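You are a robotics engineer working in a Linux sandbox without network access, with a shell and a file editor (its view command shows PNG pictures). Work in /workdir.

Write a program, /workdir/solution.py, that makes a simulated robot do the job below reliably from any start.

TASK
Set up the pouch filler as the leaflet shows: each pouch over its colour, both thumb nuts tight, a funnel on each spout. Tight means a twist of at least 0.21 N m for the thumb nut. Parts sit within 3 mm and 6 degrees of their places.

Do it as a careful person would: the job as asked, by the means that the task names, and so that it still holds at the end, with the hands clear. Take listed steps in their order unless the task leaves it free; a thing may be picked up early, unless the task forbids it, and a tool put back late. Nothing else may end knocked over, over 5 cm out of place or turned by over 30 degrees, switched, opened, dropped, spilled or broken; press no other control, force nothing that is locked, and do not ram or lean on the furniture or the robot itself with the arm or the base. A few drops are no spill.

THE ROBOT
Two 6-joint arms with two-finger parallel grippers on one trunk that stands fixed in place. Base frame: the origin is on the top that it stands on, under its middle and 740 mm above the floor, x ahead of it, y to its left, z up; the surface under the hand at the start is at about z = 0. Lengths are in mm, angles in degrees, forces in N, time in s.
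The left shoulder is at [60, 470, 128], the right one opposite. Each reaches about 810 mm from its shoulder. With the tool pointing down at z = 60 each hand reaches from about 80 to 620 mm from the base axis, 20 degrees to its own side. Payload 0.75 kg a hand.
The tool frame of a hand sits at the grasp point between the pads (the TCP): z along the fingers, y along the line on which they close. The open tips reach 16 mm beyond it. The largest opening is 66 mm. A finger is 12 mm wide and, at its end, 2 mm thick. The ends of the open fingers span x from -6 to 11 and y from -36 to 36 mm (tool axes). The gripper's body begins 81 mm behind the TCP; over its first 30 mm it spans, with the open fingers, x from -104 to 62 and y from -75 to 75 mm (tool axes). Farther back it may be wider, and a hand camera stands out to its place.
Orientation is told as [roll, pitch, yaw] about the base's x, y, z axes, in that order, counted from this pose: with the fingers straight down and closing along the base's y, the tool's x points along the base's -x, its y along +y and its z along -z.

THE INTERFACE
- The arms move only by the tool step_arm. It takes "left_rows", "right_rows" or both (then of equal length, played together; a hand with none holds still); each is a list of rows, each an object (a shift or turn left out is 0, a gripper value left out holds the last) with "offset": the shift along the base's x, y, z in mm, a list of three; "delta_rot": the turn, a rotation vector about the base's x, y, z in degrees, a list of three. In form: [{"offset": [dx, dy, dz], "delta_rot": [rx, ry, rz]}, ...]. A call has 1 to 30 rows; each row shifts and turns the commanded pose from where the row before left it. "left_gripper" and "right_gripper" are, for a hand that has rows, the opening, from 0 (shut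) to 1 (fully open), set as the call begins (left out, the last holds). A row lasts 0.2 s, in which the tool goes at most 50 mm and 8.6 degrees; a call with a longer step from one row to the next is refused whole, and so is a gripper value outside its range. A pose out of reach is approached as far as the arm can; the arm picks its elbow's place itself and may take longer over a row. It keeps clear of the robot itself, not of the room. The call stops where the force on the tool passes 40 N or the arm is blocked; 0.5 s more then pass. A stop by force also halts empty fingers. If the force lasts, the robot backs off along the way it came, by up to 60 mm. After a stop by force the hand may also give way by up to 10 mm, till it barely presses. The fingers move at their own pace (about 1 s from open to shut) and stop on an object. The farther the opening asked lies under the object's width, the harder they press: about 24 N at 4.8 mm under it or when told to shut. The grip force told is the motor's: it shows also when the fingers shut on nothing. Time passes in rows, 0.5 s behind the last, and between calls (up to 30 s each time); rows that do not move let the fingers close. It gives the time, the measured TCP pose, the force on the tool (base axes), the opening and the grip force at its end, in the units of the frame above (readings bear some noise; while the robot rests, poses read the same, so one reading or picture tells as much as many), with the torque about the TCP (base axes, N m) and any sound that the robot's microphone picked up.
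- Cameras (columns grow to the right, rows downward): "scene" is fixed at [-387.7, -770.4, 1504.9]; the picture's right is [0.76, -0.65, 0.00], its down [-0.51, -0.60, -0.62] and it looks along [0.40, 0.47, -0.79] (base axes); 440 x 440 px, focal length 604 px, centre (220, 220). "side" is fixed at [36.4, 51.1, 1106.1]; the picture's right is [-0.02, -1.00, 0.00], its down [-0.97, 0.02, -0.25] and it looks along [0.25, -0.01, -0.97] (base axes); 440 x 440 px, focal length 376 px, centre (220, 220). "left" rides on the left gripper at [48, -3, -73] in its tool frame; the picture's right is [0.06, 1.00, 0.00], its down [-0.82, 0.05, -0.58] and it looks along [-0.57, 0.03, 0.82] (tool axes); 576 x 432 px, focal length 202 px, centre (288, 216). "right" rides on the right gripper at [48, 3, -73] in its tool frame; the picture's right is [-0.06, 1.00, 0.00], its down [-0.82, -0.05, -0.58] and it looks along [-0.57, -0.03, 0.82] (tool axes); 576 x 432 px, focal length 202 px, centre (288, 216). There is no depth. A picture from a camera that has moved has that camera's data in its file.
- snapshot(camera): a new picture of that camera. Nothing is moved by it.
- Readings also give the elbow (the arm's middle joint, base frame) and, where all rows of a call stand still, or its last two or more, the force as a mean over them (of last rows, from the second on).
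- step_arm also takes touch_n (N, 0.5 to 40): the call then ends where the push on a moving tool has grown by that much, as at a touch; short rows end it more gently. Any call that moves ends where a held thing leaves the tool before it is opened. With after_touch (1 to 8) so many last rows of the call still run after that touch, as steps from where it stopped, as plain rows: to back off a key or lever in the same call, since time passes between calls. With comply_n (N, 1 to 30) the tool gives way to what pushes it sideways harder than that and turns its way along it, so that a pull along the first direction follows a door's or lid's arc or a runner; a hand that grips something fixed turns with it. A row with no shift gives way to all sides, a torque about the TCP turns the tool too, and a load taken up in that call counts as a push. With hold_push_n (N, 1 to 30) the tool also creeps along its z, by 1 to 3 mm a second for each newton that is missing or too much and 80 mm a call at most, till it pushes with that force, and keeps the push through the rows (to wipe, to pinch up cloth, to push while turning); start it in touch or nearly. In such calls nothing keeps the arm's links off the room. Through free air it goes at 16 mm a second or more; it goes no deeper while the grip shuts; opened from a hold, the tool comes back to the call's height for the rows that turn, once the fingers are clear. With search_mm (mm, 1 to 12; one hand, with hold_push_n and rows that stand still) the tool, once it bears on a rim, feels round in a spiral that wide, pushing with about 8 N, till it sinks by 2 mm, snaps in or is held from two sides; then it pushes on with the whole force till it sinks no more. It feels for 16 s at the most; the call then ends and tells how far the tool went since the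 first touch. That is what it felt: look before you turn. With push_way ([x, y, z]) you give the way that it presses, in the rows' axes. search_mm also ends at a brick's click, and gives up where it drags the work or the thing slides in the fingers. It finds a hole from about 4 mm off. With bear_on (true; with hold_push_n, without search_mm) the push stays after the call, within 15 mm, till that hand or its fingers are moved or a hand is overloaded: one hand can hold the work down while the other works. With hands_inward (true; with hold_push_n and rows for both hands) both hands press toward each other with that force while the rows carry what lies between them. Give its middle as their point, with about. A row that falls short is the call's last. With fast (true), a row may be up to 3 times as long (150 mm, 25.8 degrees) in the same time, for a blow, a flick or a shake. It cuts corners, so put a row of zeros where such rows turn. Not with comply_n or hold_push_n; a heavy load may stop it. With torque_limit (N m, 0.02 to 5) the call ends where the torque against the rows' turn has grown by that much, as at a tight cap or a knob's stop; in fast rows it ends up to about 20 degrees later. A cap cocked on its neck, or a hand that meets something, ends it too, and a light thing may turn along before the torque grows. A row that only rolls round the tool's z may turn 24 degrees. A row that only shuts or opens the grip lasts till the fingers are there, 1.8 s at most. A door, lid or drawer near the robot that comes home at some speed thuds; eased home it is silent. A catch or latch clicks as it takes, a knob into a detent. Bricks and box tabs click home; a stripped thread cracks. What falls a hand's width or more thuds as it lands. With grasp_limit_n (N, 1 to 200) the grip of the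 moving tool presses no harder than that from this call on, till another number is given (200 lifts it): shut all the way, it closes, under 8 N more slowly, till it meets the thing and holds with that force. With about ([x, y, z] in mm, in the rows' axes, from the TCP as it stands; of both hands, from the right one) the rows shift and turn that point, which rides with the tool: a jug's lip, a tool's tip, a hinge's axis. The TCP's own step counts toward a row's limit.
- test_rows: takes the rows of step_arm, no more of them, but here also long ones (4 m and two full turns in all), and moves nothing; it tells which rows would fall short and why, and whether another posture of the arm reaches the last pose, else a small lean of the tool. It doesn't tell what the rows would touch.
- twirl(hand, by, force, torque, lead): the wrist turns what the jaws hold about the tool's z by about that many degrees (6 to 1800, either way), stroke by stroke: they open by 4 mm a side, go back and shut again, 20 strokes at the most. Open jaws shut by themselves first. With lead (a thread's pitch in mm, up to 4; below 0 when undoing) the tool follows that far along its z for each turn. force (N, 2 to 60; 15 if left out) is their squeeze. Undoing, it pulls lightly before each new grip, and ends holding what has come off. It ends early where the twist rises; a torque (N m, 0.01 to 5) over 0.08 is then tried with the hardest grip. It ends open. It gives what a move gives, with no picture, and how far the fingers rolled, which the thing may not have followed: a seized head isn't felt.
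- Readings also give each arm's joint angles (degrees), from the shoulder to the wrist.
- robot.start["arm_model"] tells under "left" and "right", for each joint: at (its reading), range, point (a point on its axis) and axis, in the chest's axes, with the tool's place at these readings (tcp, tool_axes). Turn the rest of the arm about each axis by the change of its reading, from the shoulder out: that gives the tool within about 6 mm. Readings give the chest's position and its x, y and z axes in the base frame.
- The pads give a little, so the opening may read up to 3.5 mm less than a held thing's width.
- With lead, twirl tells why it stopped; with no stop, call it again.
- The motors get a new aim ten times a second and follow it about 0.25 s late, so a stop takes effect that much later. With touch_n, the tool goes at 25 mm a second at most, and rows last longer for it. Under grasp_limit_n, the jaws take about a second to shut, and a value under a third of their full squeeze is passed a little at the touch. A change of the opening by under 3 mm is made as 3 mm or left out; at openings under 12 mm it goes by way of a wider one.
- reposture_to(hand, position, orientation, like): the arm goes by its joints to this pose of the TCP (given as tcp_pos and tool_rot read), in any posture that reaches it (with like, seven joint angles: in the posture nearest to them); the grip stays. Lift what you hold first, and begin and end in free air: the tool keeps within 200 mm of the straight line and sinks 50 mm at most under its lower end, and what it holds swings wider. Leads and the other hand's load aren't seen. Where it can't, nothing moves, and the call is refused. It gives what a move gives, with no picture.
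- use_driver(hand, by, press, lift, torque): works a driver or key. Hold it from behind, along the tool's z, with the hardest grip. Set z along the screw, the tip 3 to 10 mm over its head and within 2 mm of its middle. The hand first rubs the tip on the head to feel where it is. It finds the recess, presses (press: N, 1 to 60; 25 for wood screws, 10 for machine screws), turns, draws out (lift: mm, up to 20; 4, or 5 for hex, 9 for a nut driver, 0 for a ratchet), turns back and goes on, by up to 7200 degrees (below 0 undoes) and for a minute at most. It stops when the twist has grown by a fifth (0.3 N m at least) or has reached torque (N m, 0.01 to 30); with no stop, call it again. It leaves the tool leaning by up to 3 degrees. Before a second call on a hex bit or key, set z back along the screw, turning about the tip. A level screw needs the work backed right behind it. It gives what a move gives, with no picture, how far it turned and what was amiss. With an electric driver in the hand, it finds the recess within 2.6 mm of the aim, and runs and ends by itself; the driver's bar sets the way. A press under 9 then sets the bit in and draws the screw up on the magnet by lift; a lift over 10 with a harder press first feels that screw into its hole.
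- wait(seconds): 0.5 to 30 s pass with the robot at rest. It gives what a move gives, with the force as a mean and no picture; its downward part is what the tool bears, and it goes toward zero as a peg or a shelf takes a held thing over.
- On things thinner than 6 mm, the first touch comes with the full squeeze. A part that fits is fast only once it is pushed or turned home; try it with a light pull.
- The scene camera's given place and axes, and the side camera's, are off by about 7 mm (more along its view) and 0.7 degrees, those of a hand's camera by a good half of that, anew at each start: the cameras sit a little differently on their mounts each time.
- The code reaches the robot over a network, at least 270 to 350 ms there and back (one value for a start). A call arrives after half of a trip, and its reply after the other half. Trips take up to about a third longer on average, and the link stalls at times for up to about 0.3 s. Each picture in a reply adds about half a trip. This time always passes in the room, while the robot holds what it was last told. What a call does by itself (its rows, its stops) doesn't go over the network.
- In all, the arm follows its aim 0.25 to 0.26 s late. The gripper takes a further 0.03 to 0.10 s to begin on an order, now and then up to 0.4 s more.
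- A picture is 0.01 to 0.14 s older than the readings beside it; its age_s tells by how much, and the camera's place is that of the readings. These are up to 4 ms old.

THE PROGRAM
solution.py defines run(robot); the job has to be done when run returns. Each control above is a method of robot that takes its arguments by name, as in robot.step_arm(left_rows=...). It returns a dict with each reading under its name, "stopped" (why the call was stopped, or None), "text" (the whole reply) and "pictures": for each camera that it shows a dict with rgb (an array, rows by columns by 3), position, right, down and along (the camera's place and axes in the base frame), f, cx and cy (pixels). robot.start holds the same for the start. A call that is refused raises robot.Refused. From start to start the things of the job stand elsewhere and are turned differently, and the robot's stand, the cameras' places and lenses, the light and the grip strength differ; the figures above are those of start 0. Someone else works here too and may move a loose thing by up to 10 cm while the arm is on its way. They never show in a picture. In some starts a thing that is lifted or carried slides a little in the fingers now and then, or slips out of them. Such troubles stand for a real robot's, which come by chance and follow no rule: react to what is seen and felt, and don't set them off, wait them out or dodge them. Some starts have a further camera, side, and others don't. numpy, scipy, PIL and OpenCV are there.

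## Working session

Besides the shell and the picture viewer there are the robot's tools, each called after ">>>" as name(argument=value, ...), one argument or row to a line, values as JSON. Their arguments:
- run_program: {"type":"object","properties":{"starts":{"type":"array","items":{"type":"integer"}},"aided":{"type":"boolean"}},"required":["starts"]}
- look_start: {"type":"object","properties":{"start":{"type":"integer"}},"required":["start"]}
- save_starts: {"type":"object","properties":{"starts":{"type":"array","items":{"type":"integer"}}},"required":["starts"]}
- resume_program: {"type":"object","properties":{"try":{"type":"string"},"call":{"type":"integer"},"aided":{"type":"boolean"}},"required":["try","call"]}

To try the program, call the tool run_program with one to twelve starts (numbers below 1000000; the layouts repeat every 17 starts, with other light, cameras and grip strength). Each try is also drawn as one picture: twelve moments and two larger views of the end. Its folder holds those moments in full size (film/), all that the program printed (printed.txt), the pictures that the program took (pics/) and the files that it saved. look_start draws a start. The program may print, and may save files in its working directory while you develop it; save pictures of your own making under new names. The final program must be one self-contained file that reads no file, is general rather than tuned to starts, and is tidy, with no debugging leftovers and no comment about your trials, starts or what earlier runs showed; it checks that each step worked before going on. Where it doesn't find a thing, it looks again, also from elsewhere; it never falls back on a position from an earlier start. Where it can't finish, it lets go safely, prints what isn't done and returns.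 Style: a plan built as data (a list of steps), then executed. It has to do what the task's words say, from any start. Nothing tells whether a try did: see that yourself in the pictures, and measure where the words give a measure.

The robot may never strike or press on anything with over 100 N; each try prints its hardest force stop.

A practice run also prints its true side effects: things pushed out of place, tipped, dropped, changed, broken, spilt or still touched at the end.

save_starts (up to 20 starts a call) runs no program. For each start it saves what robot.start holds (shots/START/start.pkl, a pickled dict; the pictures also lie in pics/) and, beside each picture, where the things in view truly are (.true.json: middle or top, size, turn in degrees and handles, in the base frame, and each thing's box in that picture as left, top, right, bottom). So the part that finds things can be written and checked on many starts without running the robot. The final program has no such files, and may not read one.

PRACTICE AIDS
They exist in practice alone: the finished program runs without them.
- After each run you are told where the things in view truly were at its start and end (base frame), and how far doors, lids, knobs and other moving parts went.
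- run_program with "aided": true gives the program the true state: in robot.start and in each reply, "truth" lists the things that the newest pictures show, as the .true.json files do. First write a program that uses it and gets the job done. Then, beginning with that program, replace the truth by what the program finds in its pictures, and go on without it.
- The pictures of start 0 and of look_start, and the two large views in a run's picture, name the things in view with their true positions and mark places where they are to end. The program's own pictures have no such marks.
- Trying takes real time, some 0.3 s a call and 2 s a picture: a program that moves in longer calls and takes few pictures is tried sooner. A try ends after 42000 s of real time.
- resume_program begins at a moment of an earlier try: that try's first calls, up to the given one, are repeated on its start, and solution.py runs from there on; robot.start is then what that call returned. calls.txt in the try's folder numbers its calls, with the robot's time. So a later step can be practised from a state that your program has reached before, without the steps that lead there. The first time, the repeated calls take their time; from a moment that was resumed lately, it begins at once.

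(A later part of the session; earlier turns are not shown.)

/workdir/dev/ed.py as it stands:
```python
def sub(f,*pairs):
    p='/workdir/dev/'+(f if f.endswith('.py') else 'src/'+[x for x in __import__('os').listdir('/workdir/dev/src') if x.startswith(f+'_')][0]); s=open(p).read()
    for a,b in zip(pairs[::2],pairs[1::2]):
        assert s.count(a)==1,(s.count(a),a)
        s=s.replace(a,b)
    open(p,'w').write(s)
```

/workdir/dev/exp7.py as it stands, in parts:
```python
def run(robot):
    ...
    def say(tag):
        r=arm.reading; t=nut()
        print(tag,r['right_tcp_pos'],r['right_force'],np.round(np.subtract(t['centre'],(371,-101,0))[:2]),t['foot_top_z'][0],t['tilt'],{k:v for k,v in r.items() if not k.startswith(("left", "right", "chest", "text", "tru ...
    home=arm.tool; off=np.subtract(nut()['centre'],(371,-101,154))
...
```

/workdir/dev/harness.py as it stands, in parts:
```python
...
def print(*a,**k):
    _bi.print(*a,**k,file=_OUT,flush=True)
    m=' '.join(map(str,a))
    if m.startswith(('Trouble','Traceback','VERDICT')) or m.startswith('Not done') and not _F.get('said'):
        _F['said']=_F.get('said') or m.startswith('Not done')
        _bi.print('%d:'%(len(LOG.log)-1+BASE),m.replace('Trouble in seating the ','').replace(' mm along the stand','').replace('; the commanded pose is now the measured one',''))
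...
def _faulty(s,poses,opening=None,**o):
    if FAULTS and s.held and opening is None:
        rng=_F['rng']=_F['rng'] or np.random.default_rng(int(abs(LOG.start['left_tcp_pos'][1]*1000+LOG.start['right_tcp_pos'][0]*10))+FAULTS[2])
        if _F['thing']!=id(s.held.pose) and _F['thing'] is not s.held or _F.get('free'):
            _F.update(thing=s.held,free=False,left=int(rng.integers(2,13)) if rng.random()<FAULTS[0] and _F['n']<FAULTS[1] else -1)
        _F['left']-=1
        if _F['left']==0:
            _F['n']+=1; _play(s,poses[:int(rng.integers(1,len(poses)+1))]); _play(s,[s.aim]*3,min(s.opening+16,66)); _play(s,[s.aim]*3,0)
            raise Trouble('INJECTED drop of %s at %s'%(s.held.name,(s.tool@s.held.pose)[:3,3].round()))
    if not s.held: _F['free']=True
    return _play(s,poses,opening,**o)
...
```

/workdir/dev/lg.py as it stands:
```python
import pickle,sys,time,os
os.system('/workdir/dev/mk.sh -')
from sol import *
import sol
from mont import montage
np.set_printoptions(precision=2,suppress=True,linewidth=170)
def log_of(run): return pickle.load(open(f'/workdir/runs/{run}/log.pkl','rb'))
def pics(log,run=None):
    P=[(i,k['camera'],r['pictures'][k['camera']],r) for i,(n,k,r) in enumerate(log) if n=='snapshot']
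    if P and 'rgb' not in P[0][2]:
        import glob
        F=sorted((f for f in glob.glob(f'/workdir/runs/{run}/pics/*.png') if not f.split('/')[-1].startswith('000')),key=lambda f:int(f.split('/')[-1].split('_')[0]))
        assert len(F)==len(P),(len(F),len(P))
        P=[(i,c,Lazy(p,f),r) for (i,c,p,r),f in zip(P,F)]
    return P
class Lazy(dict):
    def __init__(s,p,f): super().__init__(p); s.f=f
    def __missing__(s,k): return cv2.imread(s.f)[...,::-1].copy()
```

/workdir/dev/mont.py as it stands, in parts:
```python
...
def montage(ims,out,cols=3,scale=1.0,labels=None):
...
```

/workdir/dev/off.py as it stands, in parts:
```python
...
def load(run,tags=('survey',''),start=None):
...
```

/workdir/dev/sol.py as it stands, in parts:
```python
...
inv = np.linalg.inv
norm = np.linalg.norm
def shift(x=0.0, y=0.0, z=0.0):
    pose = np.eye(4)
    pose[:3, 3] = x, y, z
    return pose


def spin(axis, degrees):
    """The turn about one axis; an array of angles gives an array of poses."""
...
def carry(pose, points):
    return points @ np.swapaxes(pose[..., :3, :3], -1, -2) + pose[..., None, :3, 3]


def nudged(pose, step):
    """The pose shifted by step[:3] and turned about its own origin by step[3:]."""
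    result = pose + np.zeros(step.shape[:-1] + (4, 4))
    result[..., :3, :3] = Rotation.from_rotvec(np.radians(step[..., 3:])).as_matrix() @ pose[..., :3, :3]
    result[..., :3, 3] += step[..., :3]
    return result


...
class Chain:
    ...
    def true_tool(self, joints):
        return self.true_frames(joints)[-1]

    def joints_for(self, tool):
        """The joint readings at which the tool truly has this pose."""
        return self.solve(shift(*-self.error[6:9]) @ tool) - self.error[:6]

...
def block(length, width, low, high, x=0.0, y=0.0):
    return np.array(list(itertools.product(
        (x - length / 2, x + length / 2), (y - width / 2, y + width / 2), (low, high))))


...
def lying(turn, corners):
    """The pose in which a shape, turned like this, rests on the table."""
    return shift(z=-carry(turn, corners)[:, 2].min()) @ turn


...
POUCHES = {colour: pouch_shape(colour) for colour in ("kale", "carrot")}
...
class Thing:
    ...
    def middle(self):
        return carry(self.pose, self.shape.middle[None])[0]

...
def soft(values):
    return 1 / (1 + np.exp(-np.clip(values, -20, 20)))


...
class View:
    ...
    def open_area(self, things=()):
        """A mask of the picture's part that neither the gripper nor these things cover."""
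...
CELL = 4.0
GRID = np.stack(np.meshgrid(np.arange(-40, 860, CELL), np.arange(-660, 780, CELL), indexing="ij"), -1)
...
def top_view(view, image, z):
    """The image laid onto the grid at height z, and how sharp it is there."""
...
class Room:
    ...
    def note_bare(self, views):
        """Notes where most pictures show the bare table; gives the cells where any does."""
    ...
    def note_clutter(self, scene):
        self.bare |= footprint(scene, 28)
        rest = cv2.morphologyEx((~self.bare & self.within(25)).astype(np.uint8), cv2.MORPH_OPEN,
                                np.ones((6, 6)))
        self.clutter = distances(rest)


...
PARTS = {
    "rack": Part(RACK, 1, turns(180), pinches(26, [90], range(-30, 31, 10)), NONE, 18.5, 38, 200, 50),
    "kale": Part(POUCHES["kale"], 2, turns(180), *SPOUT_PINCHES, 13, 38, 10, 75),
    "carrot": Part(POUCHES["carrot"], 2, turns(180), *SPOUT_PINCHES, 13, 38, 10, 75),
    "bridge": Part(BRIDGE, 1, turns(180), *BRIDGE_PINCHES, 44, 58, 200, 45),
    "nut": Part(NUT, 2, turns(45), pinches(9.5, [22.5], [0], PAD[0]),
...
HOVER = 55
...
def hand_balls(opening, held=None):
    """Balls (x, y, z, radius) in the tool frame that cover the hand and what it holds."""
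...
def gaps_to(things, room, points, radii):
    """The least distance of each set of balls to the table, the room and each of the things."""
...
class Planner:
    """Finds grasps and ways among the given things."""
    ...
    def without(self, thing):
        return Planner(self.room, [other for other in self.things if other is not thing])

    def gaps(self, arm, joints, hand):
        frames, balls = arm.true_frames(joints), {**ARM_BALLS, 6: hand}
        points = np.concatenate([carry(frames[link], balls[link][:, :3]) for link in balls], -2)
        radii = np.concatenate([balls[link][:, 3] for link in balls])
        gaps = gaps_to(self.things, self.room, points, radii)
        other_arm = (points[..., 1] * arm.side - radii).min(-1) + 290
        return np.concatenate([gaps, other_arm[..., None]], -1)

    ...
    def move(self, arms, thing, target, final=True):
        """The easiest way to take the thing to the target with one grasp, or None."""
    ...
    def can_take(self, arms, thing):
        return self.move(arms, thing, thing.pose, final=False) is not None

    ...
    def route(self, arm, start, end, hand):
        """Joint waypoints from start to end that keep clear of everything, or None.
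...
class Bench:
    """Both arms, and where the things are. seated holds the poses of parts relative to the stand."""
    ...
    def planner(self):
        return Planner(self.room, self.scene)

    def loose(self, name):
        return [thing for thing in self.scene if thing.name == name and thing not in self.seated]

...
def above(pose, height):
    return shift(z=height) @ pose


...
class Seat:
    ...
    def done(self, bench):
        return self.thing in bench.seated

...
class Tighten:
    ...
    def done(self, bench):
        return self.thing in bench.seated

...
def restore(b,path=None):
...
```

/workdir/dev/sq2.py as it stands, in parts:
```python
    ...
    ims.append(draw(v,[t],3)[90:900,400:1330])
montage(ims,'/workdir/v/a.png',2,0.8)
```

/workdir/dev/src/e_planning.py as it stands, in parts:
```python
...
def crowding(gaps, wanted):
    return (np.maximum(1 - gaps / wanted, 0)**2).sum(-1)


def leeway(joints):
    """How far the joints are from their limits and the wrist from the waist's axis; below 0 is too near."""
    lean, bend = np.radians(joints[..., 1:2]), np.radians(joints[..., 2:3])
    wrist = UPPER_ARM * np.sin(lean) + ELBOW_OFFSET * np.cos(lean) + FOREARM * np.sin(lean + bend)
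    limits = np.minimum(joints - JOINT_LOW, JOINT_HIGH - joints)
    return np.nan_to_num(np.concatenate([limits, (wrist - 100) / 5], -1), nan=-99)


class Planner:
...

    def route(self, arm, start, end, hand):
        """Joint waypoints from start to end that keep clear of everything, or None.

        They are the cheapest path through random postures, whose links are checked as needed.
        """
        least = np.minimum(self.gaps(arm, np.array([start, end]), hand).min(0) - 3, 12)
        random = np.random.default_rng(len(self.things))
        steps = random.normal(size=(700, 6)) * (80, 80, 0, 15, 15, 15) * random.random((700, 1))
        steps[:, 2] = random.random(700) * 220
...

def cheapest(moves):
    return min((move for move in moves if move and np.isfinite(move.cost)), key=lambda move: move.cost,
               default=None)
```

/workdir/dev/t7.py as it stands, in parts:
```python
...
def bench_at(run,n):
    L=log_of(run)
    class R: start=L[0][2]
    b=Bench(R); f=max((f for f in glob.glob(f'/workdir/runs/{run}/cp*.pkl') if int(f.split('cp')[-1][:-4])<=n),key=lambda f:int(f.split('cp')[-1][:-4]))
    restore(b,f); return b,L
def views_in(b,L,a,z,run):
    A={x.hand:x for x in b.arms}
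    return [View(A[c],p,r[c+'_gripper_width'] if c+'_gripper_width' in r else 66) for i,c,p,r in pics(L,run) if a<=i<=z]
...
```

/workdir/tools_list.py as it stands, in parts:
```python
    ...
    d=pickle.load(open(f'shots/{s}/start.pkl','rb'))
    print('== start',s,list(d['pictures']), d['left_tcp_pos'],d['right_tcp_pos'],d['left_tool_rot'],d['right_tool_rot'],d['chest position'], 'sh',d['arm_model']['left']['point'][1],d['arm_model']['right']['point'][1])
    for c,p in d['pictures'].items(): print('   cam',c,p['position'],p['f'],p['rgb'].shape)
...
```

```bash
cd /workdir/dev; cat > t16.py <<'E'
import pickle,glob,re,numpy as np,sys
np.set_printoptions(precision=0,suppress=True)
K=('rack','pouch','bridge','nut','small funnel')
for d in sorted(glob.glob('/workdir/runs/%s*'%(sys.argv[1] if len(sys.argv)>1 else '0'))):
    try: L=pickle.load(open(d+'/log.pkl','rb')); txt=open(d+'/printed.txt').read()
    except Exception as e: continue
    for m in re.finditer(r'^(\d+): [^\n]*?(INJECTED drop|left the tool|left the fingers|slipped)',txt,re.M):
        n=int(m[1]); inj=m[2][0]=='I'
        if n>=len(L) or inj and len(sys.argv)<3: continue
        T=lambda i:[t for t in (L[i][2].get('truth') or []) if any(k in t['name'] for k in K)] if isinstance(L[i][2],dict) else []
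        k=n-(3 if inj else 2)
        while k>0 and not T(k): k-=1
        z=min(n+20,len(L)-1)
        while z>0 and not T(z): z-=1
        A,B=T(k),T(z)
        if not A: continue
        ch=[b for b in B if min(np.linalg.norm(np.subtract(a['centre'],b['centre'])) for a in A)>6]
        fr=[a for a in A if min(np.linalg.norm(np.subtract(a['centre'],b['centre'])) for b in B)>6]
        h=[x for x in('left','right') if x+'_rows' in L[n-1][1]]
        print(d[-11:],n,'INJ' if inj else 'nat',[(a['name'][-9:],np.array(a['centre'])) for a in fr],'->',[(np.array(b['centre']),b['tilt']) for b in ch],h and np.array(L[n-1][2][h[0]+'_tcp_pos']))
E
python3 t16.py | sed 's/array(//g; s/\.//g; s/  */ /g; s/[()]//g'; grep -h "left the" /workdir/runs/0*/printed.txt | sed 's/^[0-9]*: //' | sort | uniq -c | sort -rn | head -20
```

```text
/018_start0 477 nat ['rot pouch', [373, -36, 128]] -> [[388, -27, 79], 37] [372 -34 208]
/018_start3 278 nat ['rot pouch', [352, -45, 111]] -> [[350, -41, 72], 0] [353 -41 171]
019_start19 657 nat ['ue bridge', [ 94, -214, 19]] -> [[ 93, -213, 5], 0] [ 78 -209 76]
019_start19 753 nat ['ue bridge', [ 110, -142, 156]] -> [[166, -94, 16], 9] [173 -58 205]
019_start22 106 nat ['thumb nut', [506, 136, 64]] -> [[ 305, -312, 10], 0] [166 -81 152]
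019_start22 860 nat [] -> [] [ 182 -190 38]
019_start27 301 nat ['ale pouch', [300, 2, 152]] -> [[358, 20, 74], 53] [346 33 208]
020_start34 192 nat ['ouch rack', [295, 378, 75]] -> [[298, 386, 20], 0] [302 368 246]
020_start34 277 nat ['ouch rack', [310, 68, 265]] -> [[354, 43, 34], 0] [372 40 99]
020_start34 607 nat ['ue bridge', [150, -66, 179]] -> [[179, -60, 5], 0] [220 -48 205]
020_start36 72 nat ['ue bridge', [256, -25, 14]] -> [[260, -24, 5], 0] [252 -13 84]
020_start36 171 nat ['ue bridge', [ 318, -163, 221], 'ale pouch', [122, -85, 60]] -> [[ 223, -184, 5], 180, [ 84, -112, 60], 0] [ 206 -165 225]
020_start38 816 nat ['ll funnel', [328, 236, 82]] -> [[336, 197, 23], 60] [330 230 207]
020_start39 328 nat ['rot pouch', [ 486, -173, 114]] -> [[ 515, -313, 16], 100] [ 473 -189 227]
021_start46 73 nat ['thumb nut', [480, 4, 68]] -> [[235, -60, 10], 180] [239 -94 95]
021_start47 557 nat [] -> [] [354 135 176]
021_start50 363 nat ['ouch rack', [285, 26, 259]] -> [[348, 9, 28], 0] [346 4 98]
      2 Trouble in seating the rack at +0 mm along the stand: stopped in row 10 (left hand): the held thing left the tool; the commanded pose is now the measured one
      2 Trouble in seating the carrot at -86 mm along the stand: stopped in row 5 (right hand): the held thing left the tool; the commanded pose is now the measured one
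      1 rack at +0: stopped in row 15 (left hand): the held thing left the tool
      1 rack at +0: stopped in row 12 (left hand): the held thing left the tool
      1 nut at +150: stopped in row 2 (left hand): the held thing left the tool
      1 Trouble in seating the rack at +0 mm along the stand: stopped in row 8 (right hand): the held thing left the tool; the commanded pose is now the measured one
      1 Trouble in seating the rack at +0 mm along the stand: stopped in row 7 (right hand): the held thing left the tool; the commanded pose is now the measured one
      1 Trouble in seating the rack at +0 mm along the stand: stopped in row 27 (left hand): the held thing left the tool; the commanded pose is now the measured one
      1 Trouble in seating the kale at +28 mm along the stand: stopped in row 5 (right hand): the held thing left the tool; the commanded pose is now the measured one
      1 Trouble in seating the funnel at +28 mm along the stand: stopped in row 6 (left hand): the held thing left the tool; the commanded pose is now the measured one
      1 Trouble in seating the carrot at -28 mm along the stand: stopped in row 5 (right hand): the held thing left the tool; the commanded pose is now the measured one
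      1 Trouble in seating the bridge at +0 mm along the stand: stopped in row 8 (right hand): the held thing left the tool; the commanded pose is now the measured one
      1 Trouble in seating the bridge at +0 mm along the stand: stopped in row 7 (right hand): the held thing left the tool; the commanded pose is now the measured one
      1 Trouble in seating the bridge at +0 mm along the stand: stopped in row 6 (right hand): the held thing left the tool; the commanded pose is now the measured one
      1 Trouble in seating the bridge at +0 mm along the stand: stopped in row 5 (left hand): the held thing left the tool; the commanded pose is now the measured one
```

```bash
cd /workdir/dev; nproc; cat > t17.py <<'E'
from t7 import *
import re,collections
def cases(seed=0,per=3):
    rng=np.random.default_rng(seed)
    for run in sorted(os.listdir('/workdir/runs')):
        if run[:3] not in('020','021'): continue
        txt=open(f'/workdir/runs/{run}/out.txt').read(); L=log_of(run)
        class R: start=L[0][2]
        for m in re.finditer(r'cp (\d+) STEP (\w+) (\w+) \S+ \[ *(\S+) +(\S+) *\] \[ *(\S+) +(\S+) *\]',txt):
            b=Bench(R); _,plan=restore(b,f'/workdir/runs/{run}/cp{int(m[1]):03d}.pkl'); a=np.array([float(m[4]),float(m[5])]); z=np.array([float(m[6]),float(m[7])])
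            t=min(b.loose(m[2]),key=lambda t:norm(t.middle[:2]-a)); yield run,b,plan,t,a,z,rng
def dropped(b,t,a,z,rng):
    for _ in range(50):
        rest=t.shape.rests[-1] if t.name!='nut' else [np.eye(4),t.shape.rests[1],lying(spin(X,180),t.shape.corners)][rng.integers(3)]
        p=spin(Z,rng.uniform(0,360))@rest; p=shift(*(a+(z-a)*rng.random()+rng.normal(size=2)*55-carry(p,t.shape.middle[None])[0,:2]))@p
        g=gaps_to(b.planner.without(t).things,b.room,carry(p,t.shape.skin),0)[1:]
        if g.min()>0 and carry(p,t.shape.skin)[:,0].min()>0: t.pose=p; return True
if __name__=='__main__':
    C=collections.defaultdict(collections.Counter)
    for run,b,plan,t,a,z,rng in cases():
      for _ in range(3):
        if not dropped(b,t,a,z,rng): continue
        pl=b.planner; nm='pouch' if t.name in POUCHES else t.name
        if pl.can_take(b.arms,t): C[nm]['ok']+=1; continue
        hard=Planner(b.room,[x for x in b.scene if x.name not in PARTS or x in b.seated or x is t])
        if hard.can_take(b.arms,t): C[nm]['loose']+=1; continue
        bare=Planner(b.room,[t])
        if not bare.can_take(b.arms,t): C[nm]['reach/clutter']+=1; print(nm,t.middle.round(),t.pose[:3,2]); continue
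        why=[x.name for x in hard.things if x is not t and hard.without(x).can_take(b.arms,t)]
        C[nm][why[0] if why else 'several']+=1
    for k,v in C.items(): print(k,dict(v))
E
time python3 t17.py
```

```text
2
pouch [487. -74.  14.] [ 0.98 -0.13 -0.14]
pouch [493. -62.  14.] [ 0.87 -0.47 -0.14]
pouch [497.  59.  14.] [ 0.2  -0.97 -0.14]
pouch [ 181. -349.   14.] [-0.26 -0.95 -0.14]
pouch [ 216. -388.   14.] [-0.96  0.23 -0.14]
pouch [ 271. -372.   14.] [-0.07 -0.99 -0.14]
pouch [ 254. -362.   14.] [-0.12 -0.98 -0.14]
pouch [ 86. -61.  14.] [-0.51  0.85 -0.14]
pouch [491.  52.  14.] [ 0.86 -0.49 -0.14]
pouch [482. -48.  14.] [ 0.68 -0.72 -0.14]
nut [57. 39. 14.] [-0.36  0.93  0.  ]
pouch [111.  16.  14.] [-0.69 -0.71 -0.14]
rack {'ok': 70, 'loose': 1}
pouch {'ok': 224, 'loose': 20, 'stand': 6, 'reach/clutter': 11, 'leaflet': 3, 'several': 1}
bridge {'ok': 47, 'several': 6, 'rack': 1}
nut {'ok': 112, 'stand': 1, 'reach/clutter': 1}
funnel {'ok': 168, 'kale': 7, 'several': 15, 'loose': 1, 'rack': 3, 'leaflet': 4}
real	0m51.144s
user	1m10.158s
sys	0m0.595s
```

```bash
cd /workdir/dev; cp -r src /tmp/src_021; cat > t18.py <<'E'
from t17 import *
S=collections.defaultdict(list); t0=time.time(); tt=0
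for k,(run,b,plan,t,a,z,rng) in enumerate(cases()):
    if k%2: continue
    step=next(s for s in plan if not s.done(b)); mv=b.planner.move(b.arms,t,b.stand.pose@step.at)
    if not mv: continue
    arm=mv.arm; t.pose,t.bearer,arm.held=inv(mv.pick)@t.pose,arm,t
    s,e=arm.joints_for(above(mv.pick,HOVER)),arm.joints_for(above(mv.place,PARTS[t.name].entry)); hand=hand_balls(PARTS[t.name].width,t)
    t1=time.time(); w=b.planner.route(arm,s,e,hand); tt=time.time()-t1
    if w is None: print('none',run); continue
    P=[s]+w; J=np.concatenate([np.linspace(x,y,30) for x,y in zip(P,P[1:])]); T=arm.true_tool(J); load=carry(T@t.pose,t.shape.skin)
    d=np.r_[0,norm(np.diff(T[:,:3,3],axis=0),axis=1)]; h=load[...,2].min(1)
    th=[x for x in b.planner.things if x not in b.seated and x is not b.stand]
    sh=gaps_to(th,b.room,np.minimum(load,(1e9,1e9,50)),0)[:,1:].min(1)<5
    g=b.planner.gaps(arm,J,hand)[:,1:].min(1)
    S['pouch' if t.name in POUCHES else t.name].append((d.sum(),(d*h).sum()/d.sum(),h.max(),(d*sh).sum(),len(w),g.min()-min(g[0],g[-1]),g.min(),tt))
print('len meanh maxh over wp dgap gap cpu')
for k,v in S.items(): print(k,len(v),np.mean(v,0).round(1),'mingap',np.min(v,0)[6].round(1))
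E
time python3 t18.py
```

```text
len meanh maxh over wp dgap gap cpu
rack 17 [580.1 144.1 209.7  51.1   3.6  -2.1  17.9   0.5] mingap 9.3
pouch 47 [382.1 121.9 163.2  12.5   2.8  -0.5  26.5   0.4] mingap 14.6
nut 19 [307.1 150.2 192.6   3.1   2.3  -1.2  33.8   0.2] mingap 16.0
funnel 33 [483.4 164.7 226.7  20.9   2.8  -0.9  23.3   0.2] mingap 4.7
bridge 6 [378.7 151.2 194.4   0.    3.7   0.   21.9   0.5] mingap 21.9
real	0m52.724s
user	1m8.077s
sys	0m0.380s
```

```bash
cd /workdir/dev; python3 - <<'E'
from ed import sub
s=open('src/e_planning.py').read()
old=s[s.index('    def route(self'):s.index('def cheapest')]
new='''    def hazards(self, arm, joints, hand):
        """The gaps at these joint readings, and the risk there; a load is to stay low and over free table."""
        gaps = self.gaps(arm, joints, hand)
        risks = 40 * crowding(gaps, 40)
        if arm.held:
            load = carry(arm.true_tool(joints) @ arm.held.pose, arm.held.shape.skin[::2])
            below = gaps_to(self.things, self.room, np.minimum(load, (np.inf, np.inf, 50)), 0)
            risks += (load[..., Z].min(-1) / 70)**2 + 4 * crowding(below[:, 1:].clip(0), 40)
        return gaps, risks

    def route(self, arm, start, end, hand):
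        """Joint waypoints from start to end that keep clear of everything, or None.

        They are the cheapest path through random postures, whose links are checked as needed.
        """
        least = np.minimum(self.gaps(arm, np.array([start, end]), hand).min(0) - 3, 12)
        random = np.random.default_rng(len(self.things))
        steps = random.normal(size=(900, 6)) * (80, 80, 0, 15, 15, 15) * random.random((900, 1))
        steps[:, Z] = random.random(900)**1.5 * 220
        steps[:12] = np.outer(np.repeat(np.arange(1, 7), 2), (0, 0, 30, 0, 0, 0))
        shares = np.resize([0, 1], 900) + np.r_[np.zeros(12), np.resize([0, 0, 1, -1], 888) * random.random(888)]
        anchors = arm.true_tool(start + np.outer(shares, end - start))
        nodes = arm.joints_for(nudged(anchors, steps))
        nodes = np.r_[[start, end], nodes[leeway(nodes).min(1) > 0]]
        gaps, risks = self.hazards(arm, nodes, hand)
        nodes, risks = [values[(gaps > least).all(1)][:200] for values in (nodes, risks)]
        lengths = norm((nodes[:, None] - nodes) * (1, 1, 1, 0.3, 0.5, 0.2), axis=-1)
        costs = 20 + lengths * (1 + (risks[:, None] + risks) / 2)
        checked = np.eye(len(nodes), dtype=bool)
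        while True:
            totals, after = dijkstra(costs, indices=1, return_predecessors=True, directed=False)
            if not np.isfinite(totals[0]):
                return None
            path = [0]
            while path[-1] != 1:
                path.append(after[path[-1]])
            links = [link for link in zip(path, path[1:]) if not checked[link]]
            if not links:
                return list(nodes[path[1:]])
            for i, j in links:
                gaps, risks = self.hazards(arm, np.linspace(nodes[i], nodes[j], 4 + int(lengths[i, j] / 2)), hand)
                cost = 20 + lengths[i, j] * (1 + risks.mean())
                costs[i, j] = costs[j, i] = cost if (gaps > least).all() else np.inf
                checked[i, j] = checked[j, i] = True


'''
sub('e',old,new)
E
time python3 t18.py
```

```text
len meanh maxh over wp dgap gap cpu
rack 17 [467.8  83.7 114.7  38.3   4.3  -5.8  14.1   5.6] mingap 9.3
pouch 47 [336.2  82.7 102.5   0.    2.9  -1.5  25.5   1.3] mingap 13.1
nut 19 [299.9 133.6 182.7   0.    2.7  -6.7  28.3   0.2] mingap 15.8
funnel 33 [454.2 127.4 196.   10.2   3.2  -4.5  19.8   0.2] mingap 4.7
bridge 6 [340.3 131.1 171.    0.2   3.3  -1.   20.9   0.9] mingap 19.6
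real	3m7.499s
user	4m57.138s
sys	0m0.557s
```

```bash
cd /workdir/dev; python3 - <<'E'
from ed import sub
sub('e','risks = 40 * crowding(gaps, 40)\n','risks = 40 * crowding(gaps, 40) + 150 * crowding(gaps, 22)\n')
E
grep -n "force\|RELAY\|Trouble" /workdir/runs/021_start46/out.txt | cut -c1-170 | head -30; cat > t15.py <<'E'
from t7 import *
run='021_start46'
b,L=bench_at(run,400)
for i,(n,k,r) in enumerate(L):
    if isinstance(r,dict) and r.get('stopped') and 'force' in r['stopped']: print(i,r['stopped'][:100],r['right_tcp_pos'],r['right_tool_rot'],r['right_force'])
T=[e[2]['truth'] for e in L[:60] if isinstance(e[2],dict) and e[2].get('truth')][-1]
for t in T:
    if not any(k in t['name'] for k in('pouch','nut','small','bridge')): print(t['name'],t['centre'],t['size'],t['yaw'])
im=np.dstack([(b.room.clutter==0)*200,b.room.bare*90,b.room.clutter*0]).astype(np.uint8); im=cv2.resize(im,None,fx=3,fy=3,interpolation=cv2.INTER_NEAREST)
for t in T:
    c=carry(shift(*t['centre'])@spin(Z,t['yaw']),block(*t['size'][:2],0,1)); p=((c[:,1::-1]-GRID[0,0,::-1])/CELL*3).astype(np.int32)
    cv2.polylines(im,[cv2.convexHull(p)],True,(255,255,255)); cv2.putText(im,t['name'][-8:],tuple(p.mean(0).astype(int)-(20,0)),0,.35,(255,255,0))
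cv2.imwrite('/workdir/v/a.png',im[...,::-1])
E
python3 t15.py
```

```text
3:cp 53 RELAY nut left 2.7 [483.  11.] [ 121. -115.] lean 25>25 tilt 0>0
9:Trouble in seating the rack at +0 mm along the stand: stopped in row 15 (left hand): the held thing left the tool; the commanded pose is now the measured one
30:Trouble in seating the kale at +86 mm along the stand: INJECTED drop of kale at [ 265. -260.  179.]
34:cp 295 RELAY kale right 4.0 [ 440. -442.] [  83. -196.] lean 12>12 tilt 98>98
64:cp 418 Trouble in seating the kale at +28 mm along the stand: no loose kale was found
66:cp 482 Trouble in seating the kale at +28 mm along the stand: no loose kale was found
68:cp 547 RELAY kale right 3.6 [ 356. -273.] [ 445. -379.] lean 12>12 tilt 98>98
79:Trouble in seating the kale at +28 mm along the stand: stopped in row 6 (right hand): the force on the tool passed its limit at 42 N (the readings are from after the s
81:cp 642 RELAY kale right 3.1 [ 452. -387.] [ 384. -317.] lean 48>50 tilt 98>0
82:Trouble in seating the kale at +28 mm along the stand: stopped in row 4 (right hand): the force on the tool passed its limit at 43 N (the readings are from after the s
84:cp 703 RELAY kale right 3.5 [ 451. -386.] [ 385. -285.] lean 38>60 tilt 98>0
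114:cp 819 Trouble in seating the carrot at -86 mm along the stand: no way to take the carrot was found
116:cp 874 Trouble in seating the carrot at -86 mm along the stand: no way to take the carrot was found
118:cp 929 Trouble in seating the carrot at -86 mm along the stand: no way to take the carrot was found
120:cp 984 Trouble in seating the carrot at -86 mm along the stand: no way to take the carrot was found
122:cp 1039 Trouble in seating the carrot at -86 mm along the stand: no way to take the carrot was found
124:cp 1094 Trouble in seating the carrot at -86 mm along the stand: no way to take the carrot was found
126:cp 1149 Trouble in seating the carrot at -86 mm along the stand: no way to take the carrot was found
586 stopped in row 6 (right hand): the force on the tool passed its limit at 42 N (the readings are from [454.2, -390.2, 47.4] [-1.7, 34.6, -44.3] [-0.6, 1.1, 9.4]
646 stopped in row 4 (right hand): the force on the tool passed its limit at 43 N (the readings are from [443.6, -388.4, 70.9] [5.2, -45.5, 132.5] [0.4, 0.8, -0.8]
filling stand [357.0, -5.0, 71.0] [335.0, 131.0, 141.0] -90.0
leaflet [648.0, -13.0, 133.0] [420.0, 193.0, 265.0] -90.0
auger [288.0, -460.0, 49.0] [73.0, 73.0, 98.0] -90.0
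pusher [398.0, -455.0, 39.0] [50.0, 50.0, 78.0] -90.0
```

View /workdir/v/a.png

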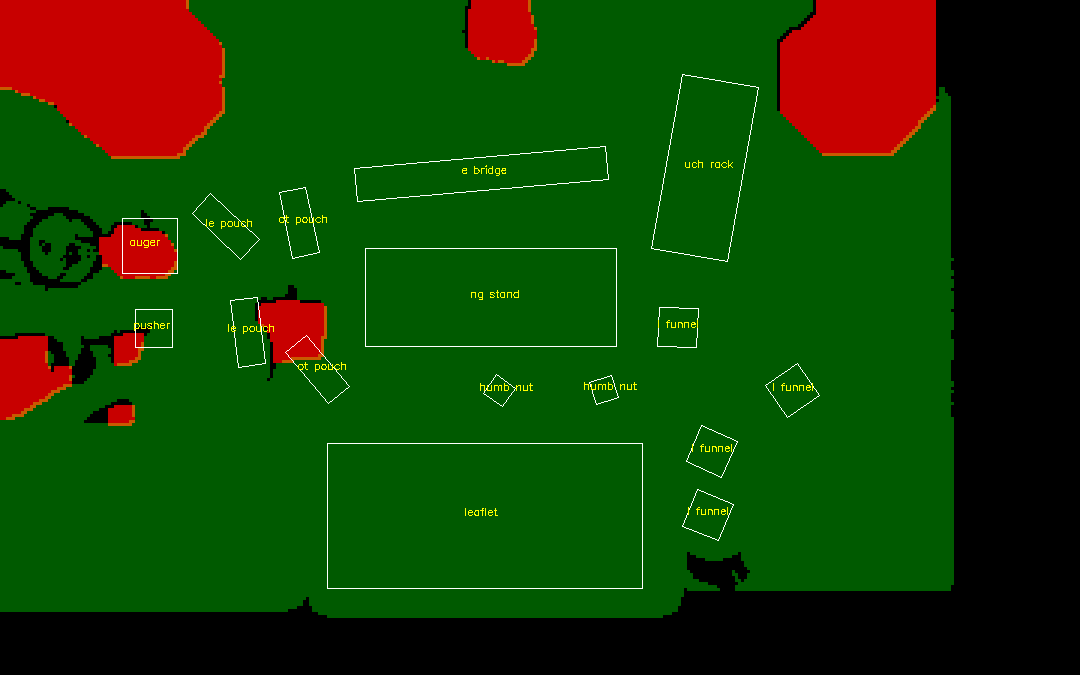

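```bash
cd /workdir/dev; cat > t15.py <<'E'
from t7 import *
ims=[];lab=[]
for run in '021_start46','021_start43','021_start51','020_start39':
    b,L=bench_at(run,53); V=views_in(b,L,0,53,run)
    acc=np.zeros(GRID.shape[:2]+(3,)); w=np.zeros(GRID.shape[:2])
    for v in V:
        laid,sh=top_view(v,np.dstack([v.image[...,:3],v.open_area()]),0); ww=sh*laid[...,3]; acc+=laid[...,:3]*ww[...,None]; w+=ww
    im=(acc/(w[...,None]+1e-6)*255).astype(np.uint8)[:,:130]; k=3
    im=cv2.resize(im,None,fx=k,fy=k); m=cv2.resize((b.room.clutter==0).astype(np.uint8)[:,:130],None,fx=k,fy=k,interpolation=cv2.INTER_NEAREST)
    cv2.drawContours(im,cv2.findContours(m,cv2.RETR_LIST,cv2.CHAIN_APPROX_NONE)[0],-1,(255,0,0))
    ims.append(im); lab.append(run)
montage(ims,'/workdir/v/a.png',4,1,lab)
b,L=bench_at('021_start46',53); P=pics(L,'021_start46'); montage([p['rgb'] for i,c,p,r in P[12:24] if i in(29,33,35,37,39,49,47)][:6],'/workdir/v/b.png',3,.8,None)
E
python3 t15.py; cat mont.py | head -20
```

```text
import sys,pickle,numpy as np,cv2
def montage(ims,out,cols=3,scale=1.0,labels=None):
    ims=[cv2.resize(np.ascontiguousarray(i),None,fx=scale,fy=scale,interpolation=cv2.INTER_CUBIC if scale>=1 else cv2.INTER_AREA) for i in ims]
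    H=max(i.shape[0] for i in ims);W=max(i.shape[1] for i in ims)
    M=np.zeros((H*((len(ims)+cols-1)//cols),W*cols,3),np.uint8)
    for k,i in enumerate(ims):
        i=i.copy()
        cv2.putText(i,str(labels[k] if labels else k),(4,14),0,0.5,(255,0,0),1)
        M[k//cols*H:k//cols*H+i.shape[0],k%cols*W:k%cols*W+i.shape[1]]=i
    cv2.imwrite(out,M[...,::-1])
if __name__=='__main__':
    log,shots=pickle.load(open(sys.argv[1]+'/log.pkl','rb'))
    idx=eval(sys.argv[2]) if len(sys.argv)>2 else range(len(shots))
    rows=int(sys.argv[3]) if len(sys.argv)>3 else 432
    montage([shots[i]['rgb'][:rows] for i in idx],'/workdir/v/a.png',labels=[f"{i} {shots[i]['tag']}" for i in idx])
```

View /workdir/v/a.png

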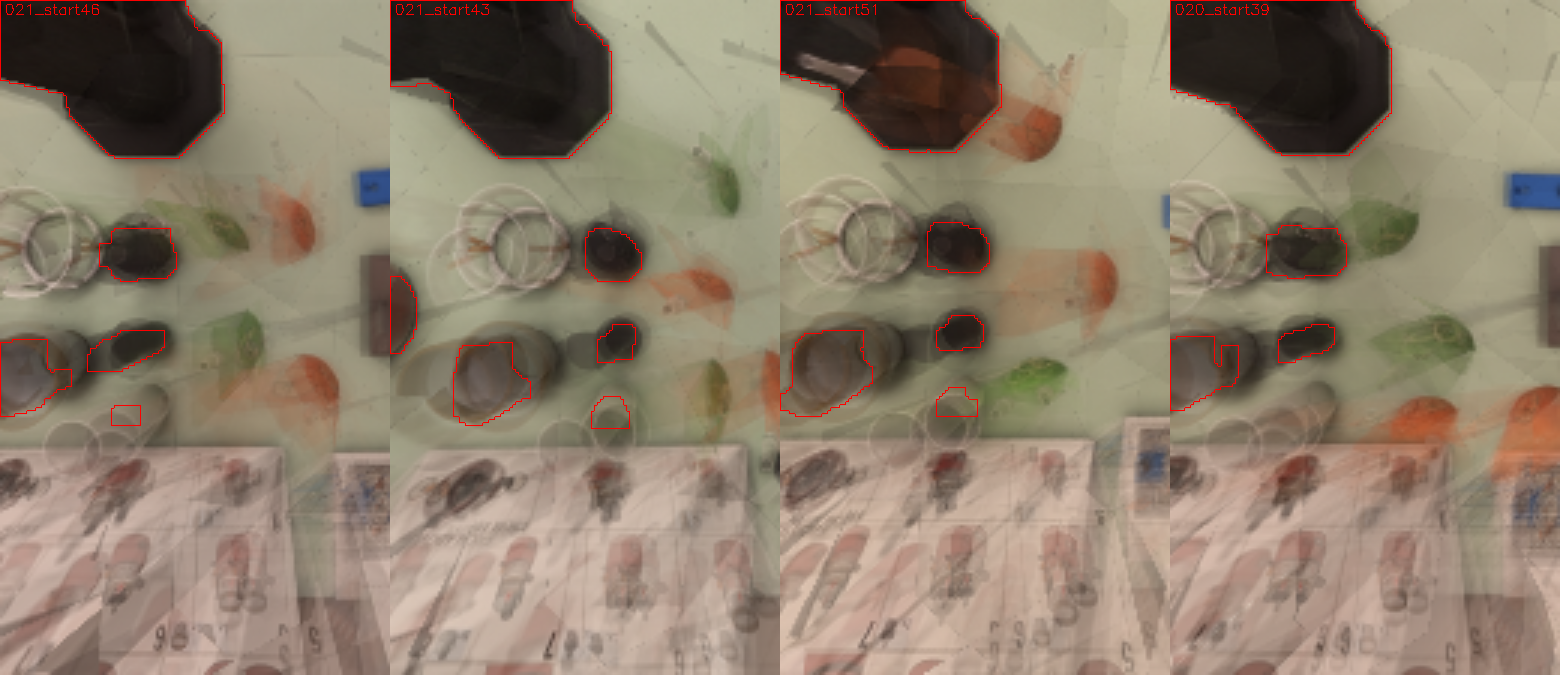

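```bash
cd /workdir/dev; python3 - <<'E'
from ed import sub
sub('c','''        colours["white"] = colours["pale"] * soft((light - 0.87) / 0.03)
''','''        colours["white"] = colours["pale"] * soft((light - 0.87) / 0.03)
        colours["lit table"] = table * soft((light - 0.82) / 0.03)
''')
sub('d','''            laid, sharpness = top_view(view, np.dstack([view.colours["table"], view.open_area()]), 0)
            weight = sharpness * laid[..., 1]
            best = np.maximum(best, laid[..., 0] * (weight > 0.08))
            votes += weight * laid[..., 0]
''','''            image = np.dstack([view.colours["table"], view.colours["lit table"], view.open_area()])
            laid, sharpness = top_view(view, image, 0)
            weight = sharpness * laid[..., 2]
            best = np.maximum(best, laid[..., 0] * (weight > 0.08))
            votes += weight * laid[..., 1]
''')
E
cat > t15.py <<'E'
from t7 import *
ims=[];lab=[]
for run in sorted(os.listdir('/workdir/runs'))[7:][::2][:9]+['021_start46','020_start39','021_start51']:
    b,L=bench_at(run,53); V=views_in(b,L,0,53,run)
    acc=np.zeros(GRID.shape[:2]+(3,)); w=np.zeros(GRID.shape[:2])
    for v in V:
        laid,sh=top_view(v,np.dstack([v.image[...,:3],v.open_area()]),0); ww=sh*laid[...,3]; acc+=laid[...,:3]*ww[...,None]; w+=ww
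    b.room.note_bare(V); b.room.note_clutter(b.scene)
    im=(acc/(w[...,None]+1e-6)*255).astype(np.uint8); k=1.5
    im=cv2.resize(im,None,fx=k,fy=k); m=cv2.resize((b.room.clutter==0).astype(np.uint8),None,fx=k,fy=k,interpolation=cv2.INTER_NEAREST)
    cv2.drawContours(im,cv2.findContours(m,cv2.RETR_LIST,cv2.CHAIN_APPROX_NONE)[0],-1,(255,0,0))
    ims.append(im[:300,:490]); lab.append(run)
montage(ims,'/workdir/v/a.png',3,1,lab)
E
python3 t15.py
```

```text
Traceback (most recent call last):
  File "/workdir/dev/t15.py", line 4, in <module>
    b,L=bench_at(run,53); V=views_in(b,L,0,53,run)
        ~~~~~~~~^^^^^^^^
  File "/workdir/dev/t7.py", line 6, in bench_at
    b=Bench(R); f=max((f for f in glob.glob(f'/workdir/runs/{run}/cp*.pkl') if int(f.split('cp')[-1][:-4])<=n),key=lambda f:int(f.split('cp')[-1][:-4]))
                  ~~~^^^^^^^^^^^^^^^^^^^^^^^^^^^^^^^^^^^^^^^^^^^^^^^^^^^^^^^^^^^^^^^^^^^^^^^^^^^^^^^^^^^^^^^^^^^^^^^^^^^^^^^^^^^^^^^^^^^^^^^^^^^^^^^^^^^
ValueError: max() iterable argument is empty
```

View /workdir/v/a.png

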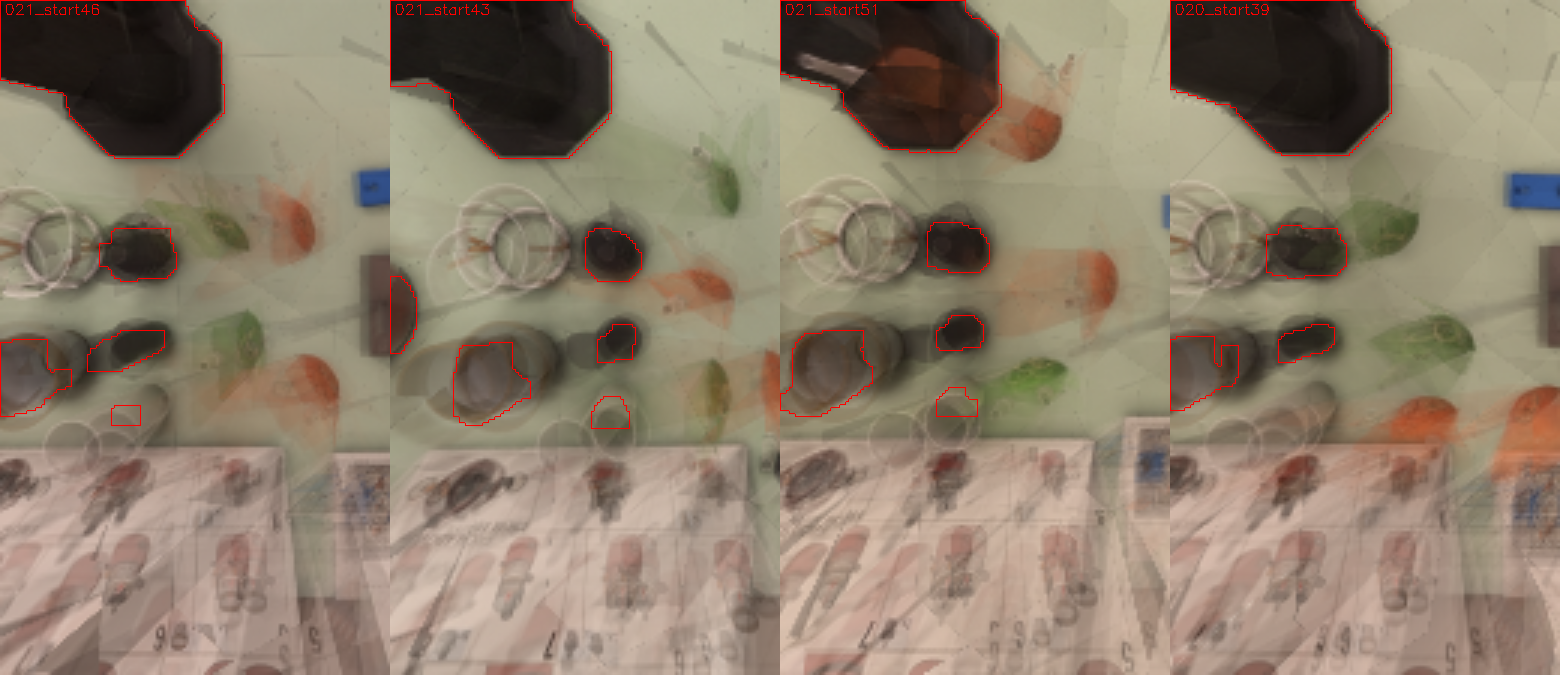

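```bash
cd /workdir/dev; sed -i "s/b,L=bench_at(run,53); V=views_in(b,L,0,53,run)/n=min(int(f.split('cp')[-1][:-4]) for f in glob.glob(f'\/workdir\/runs\/{run}\/cp*.pkl')); b,L=bench_at(run,n); V=views_in(b,L,0,n,run)/" t15.py; python3 t15.py && echo ok
```

```text
ok
```

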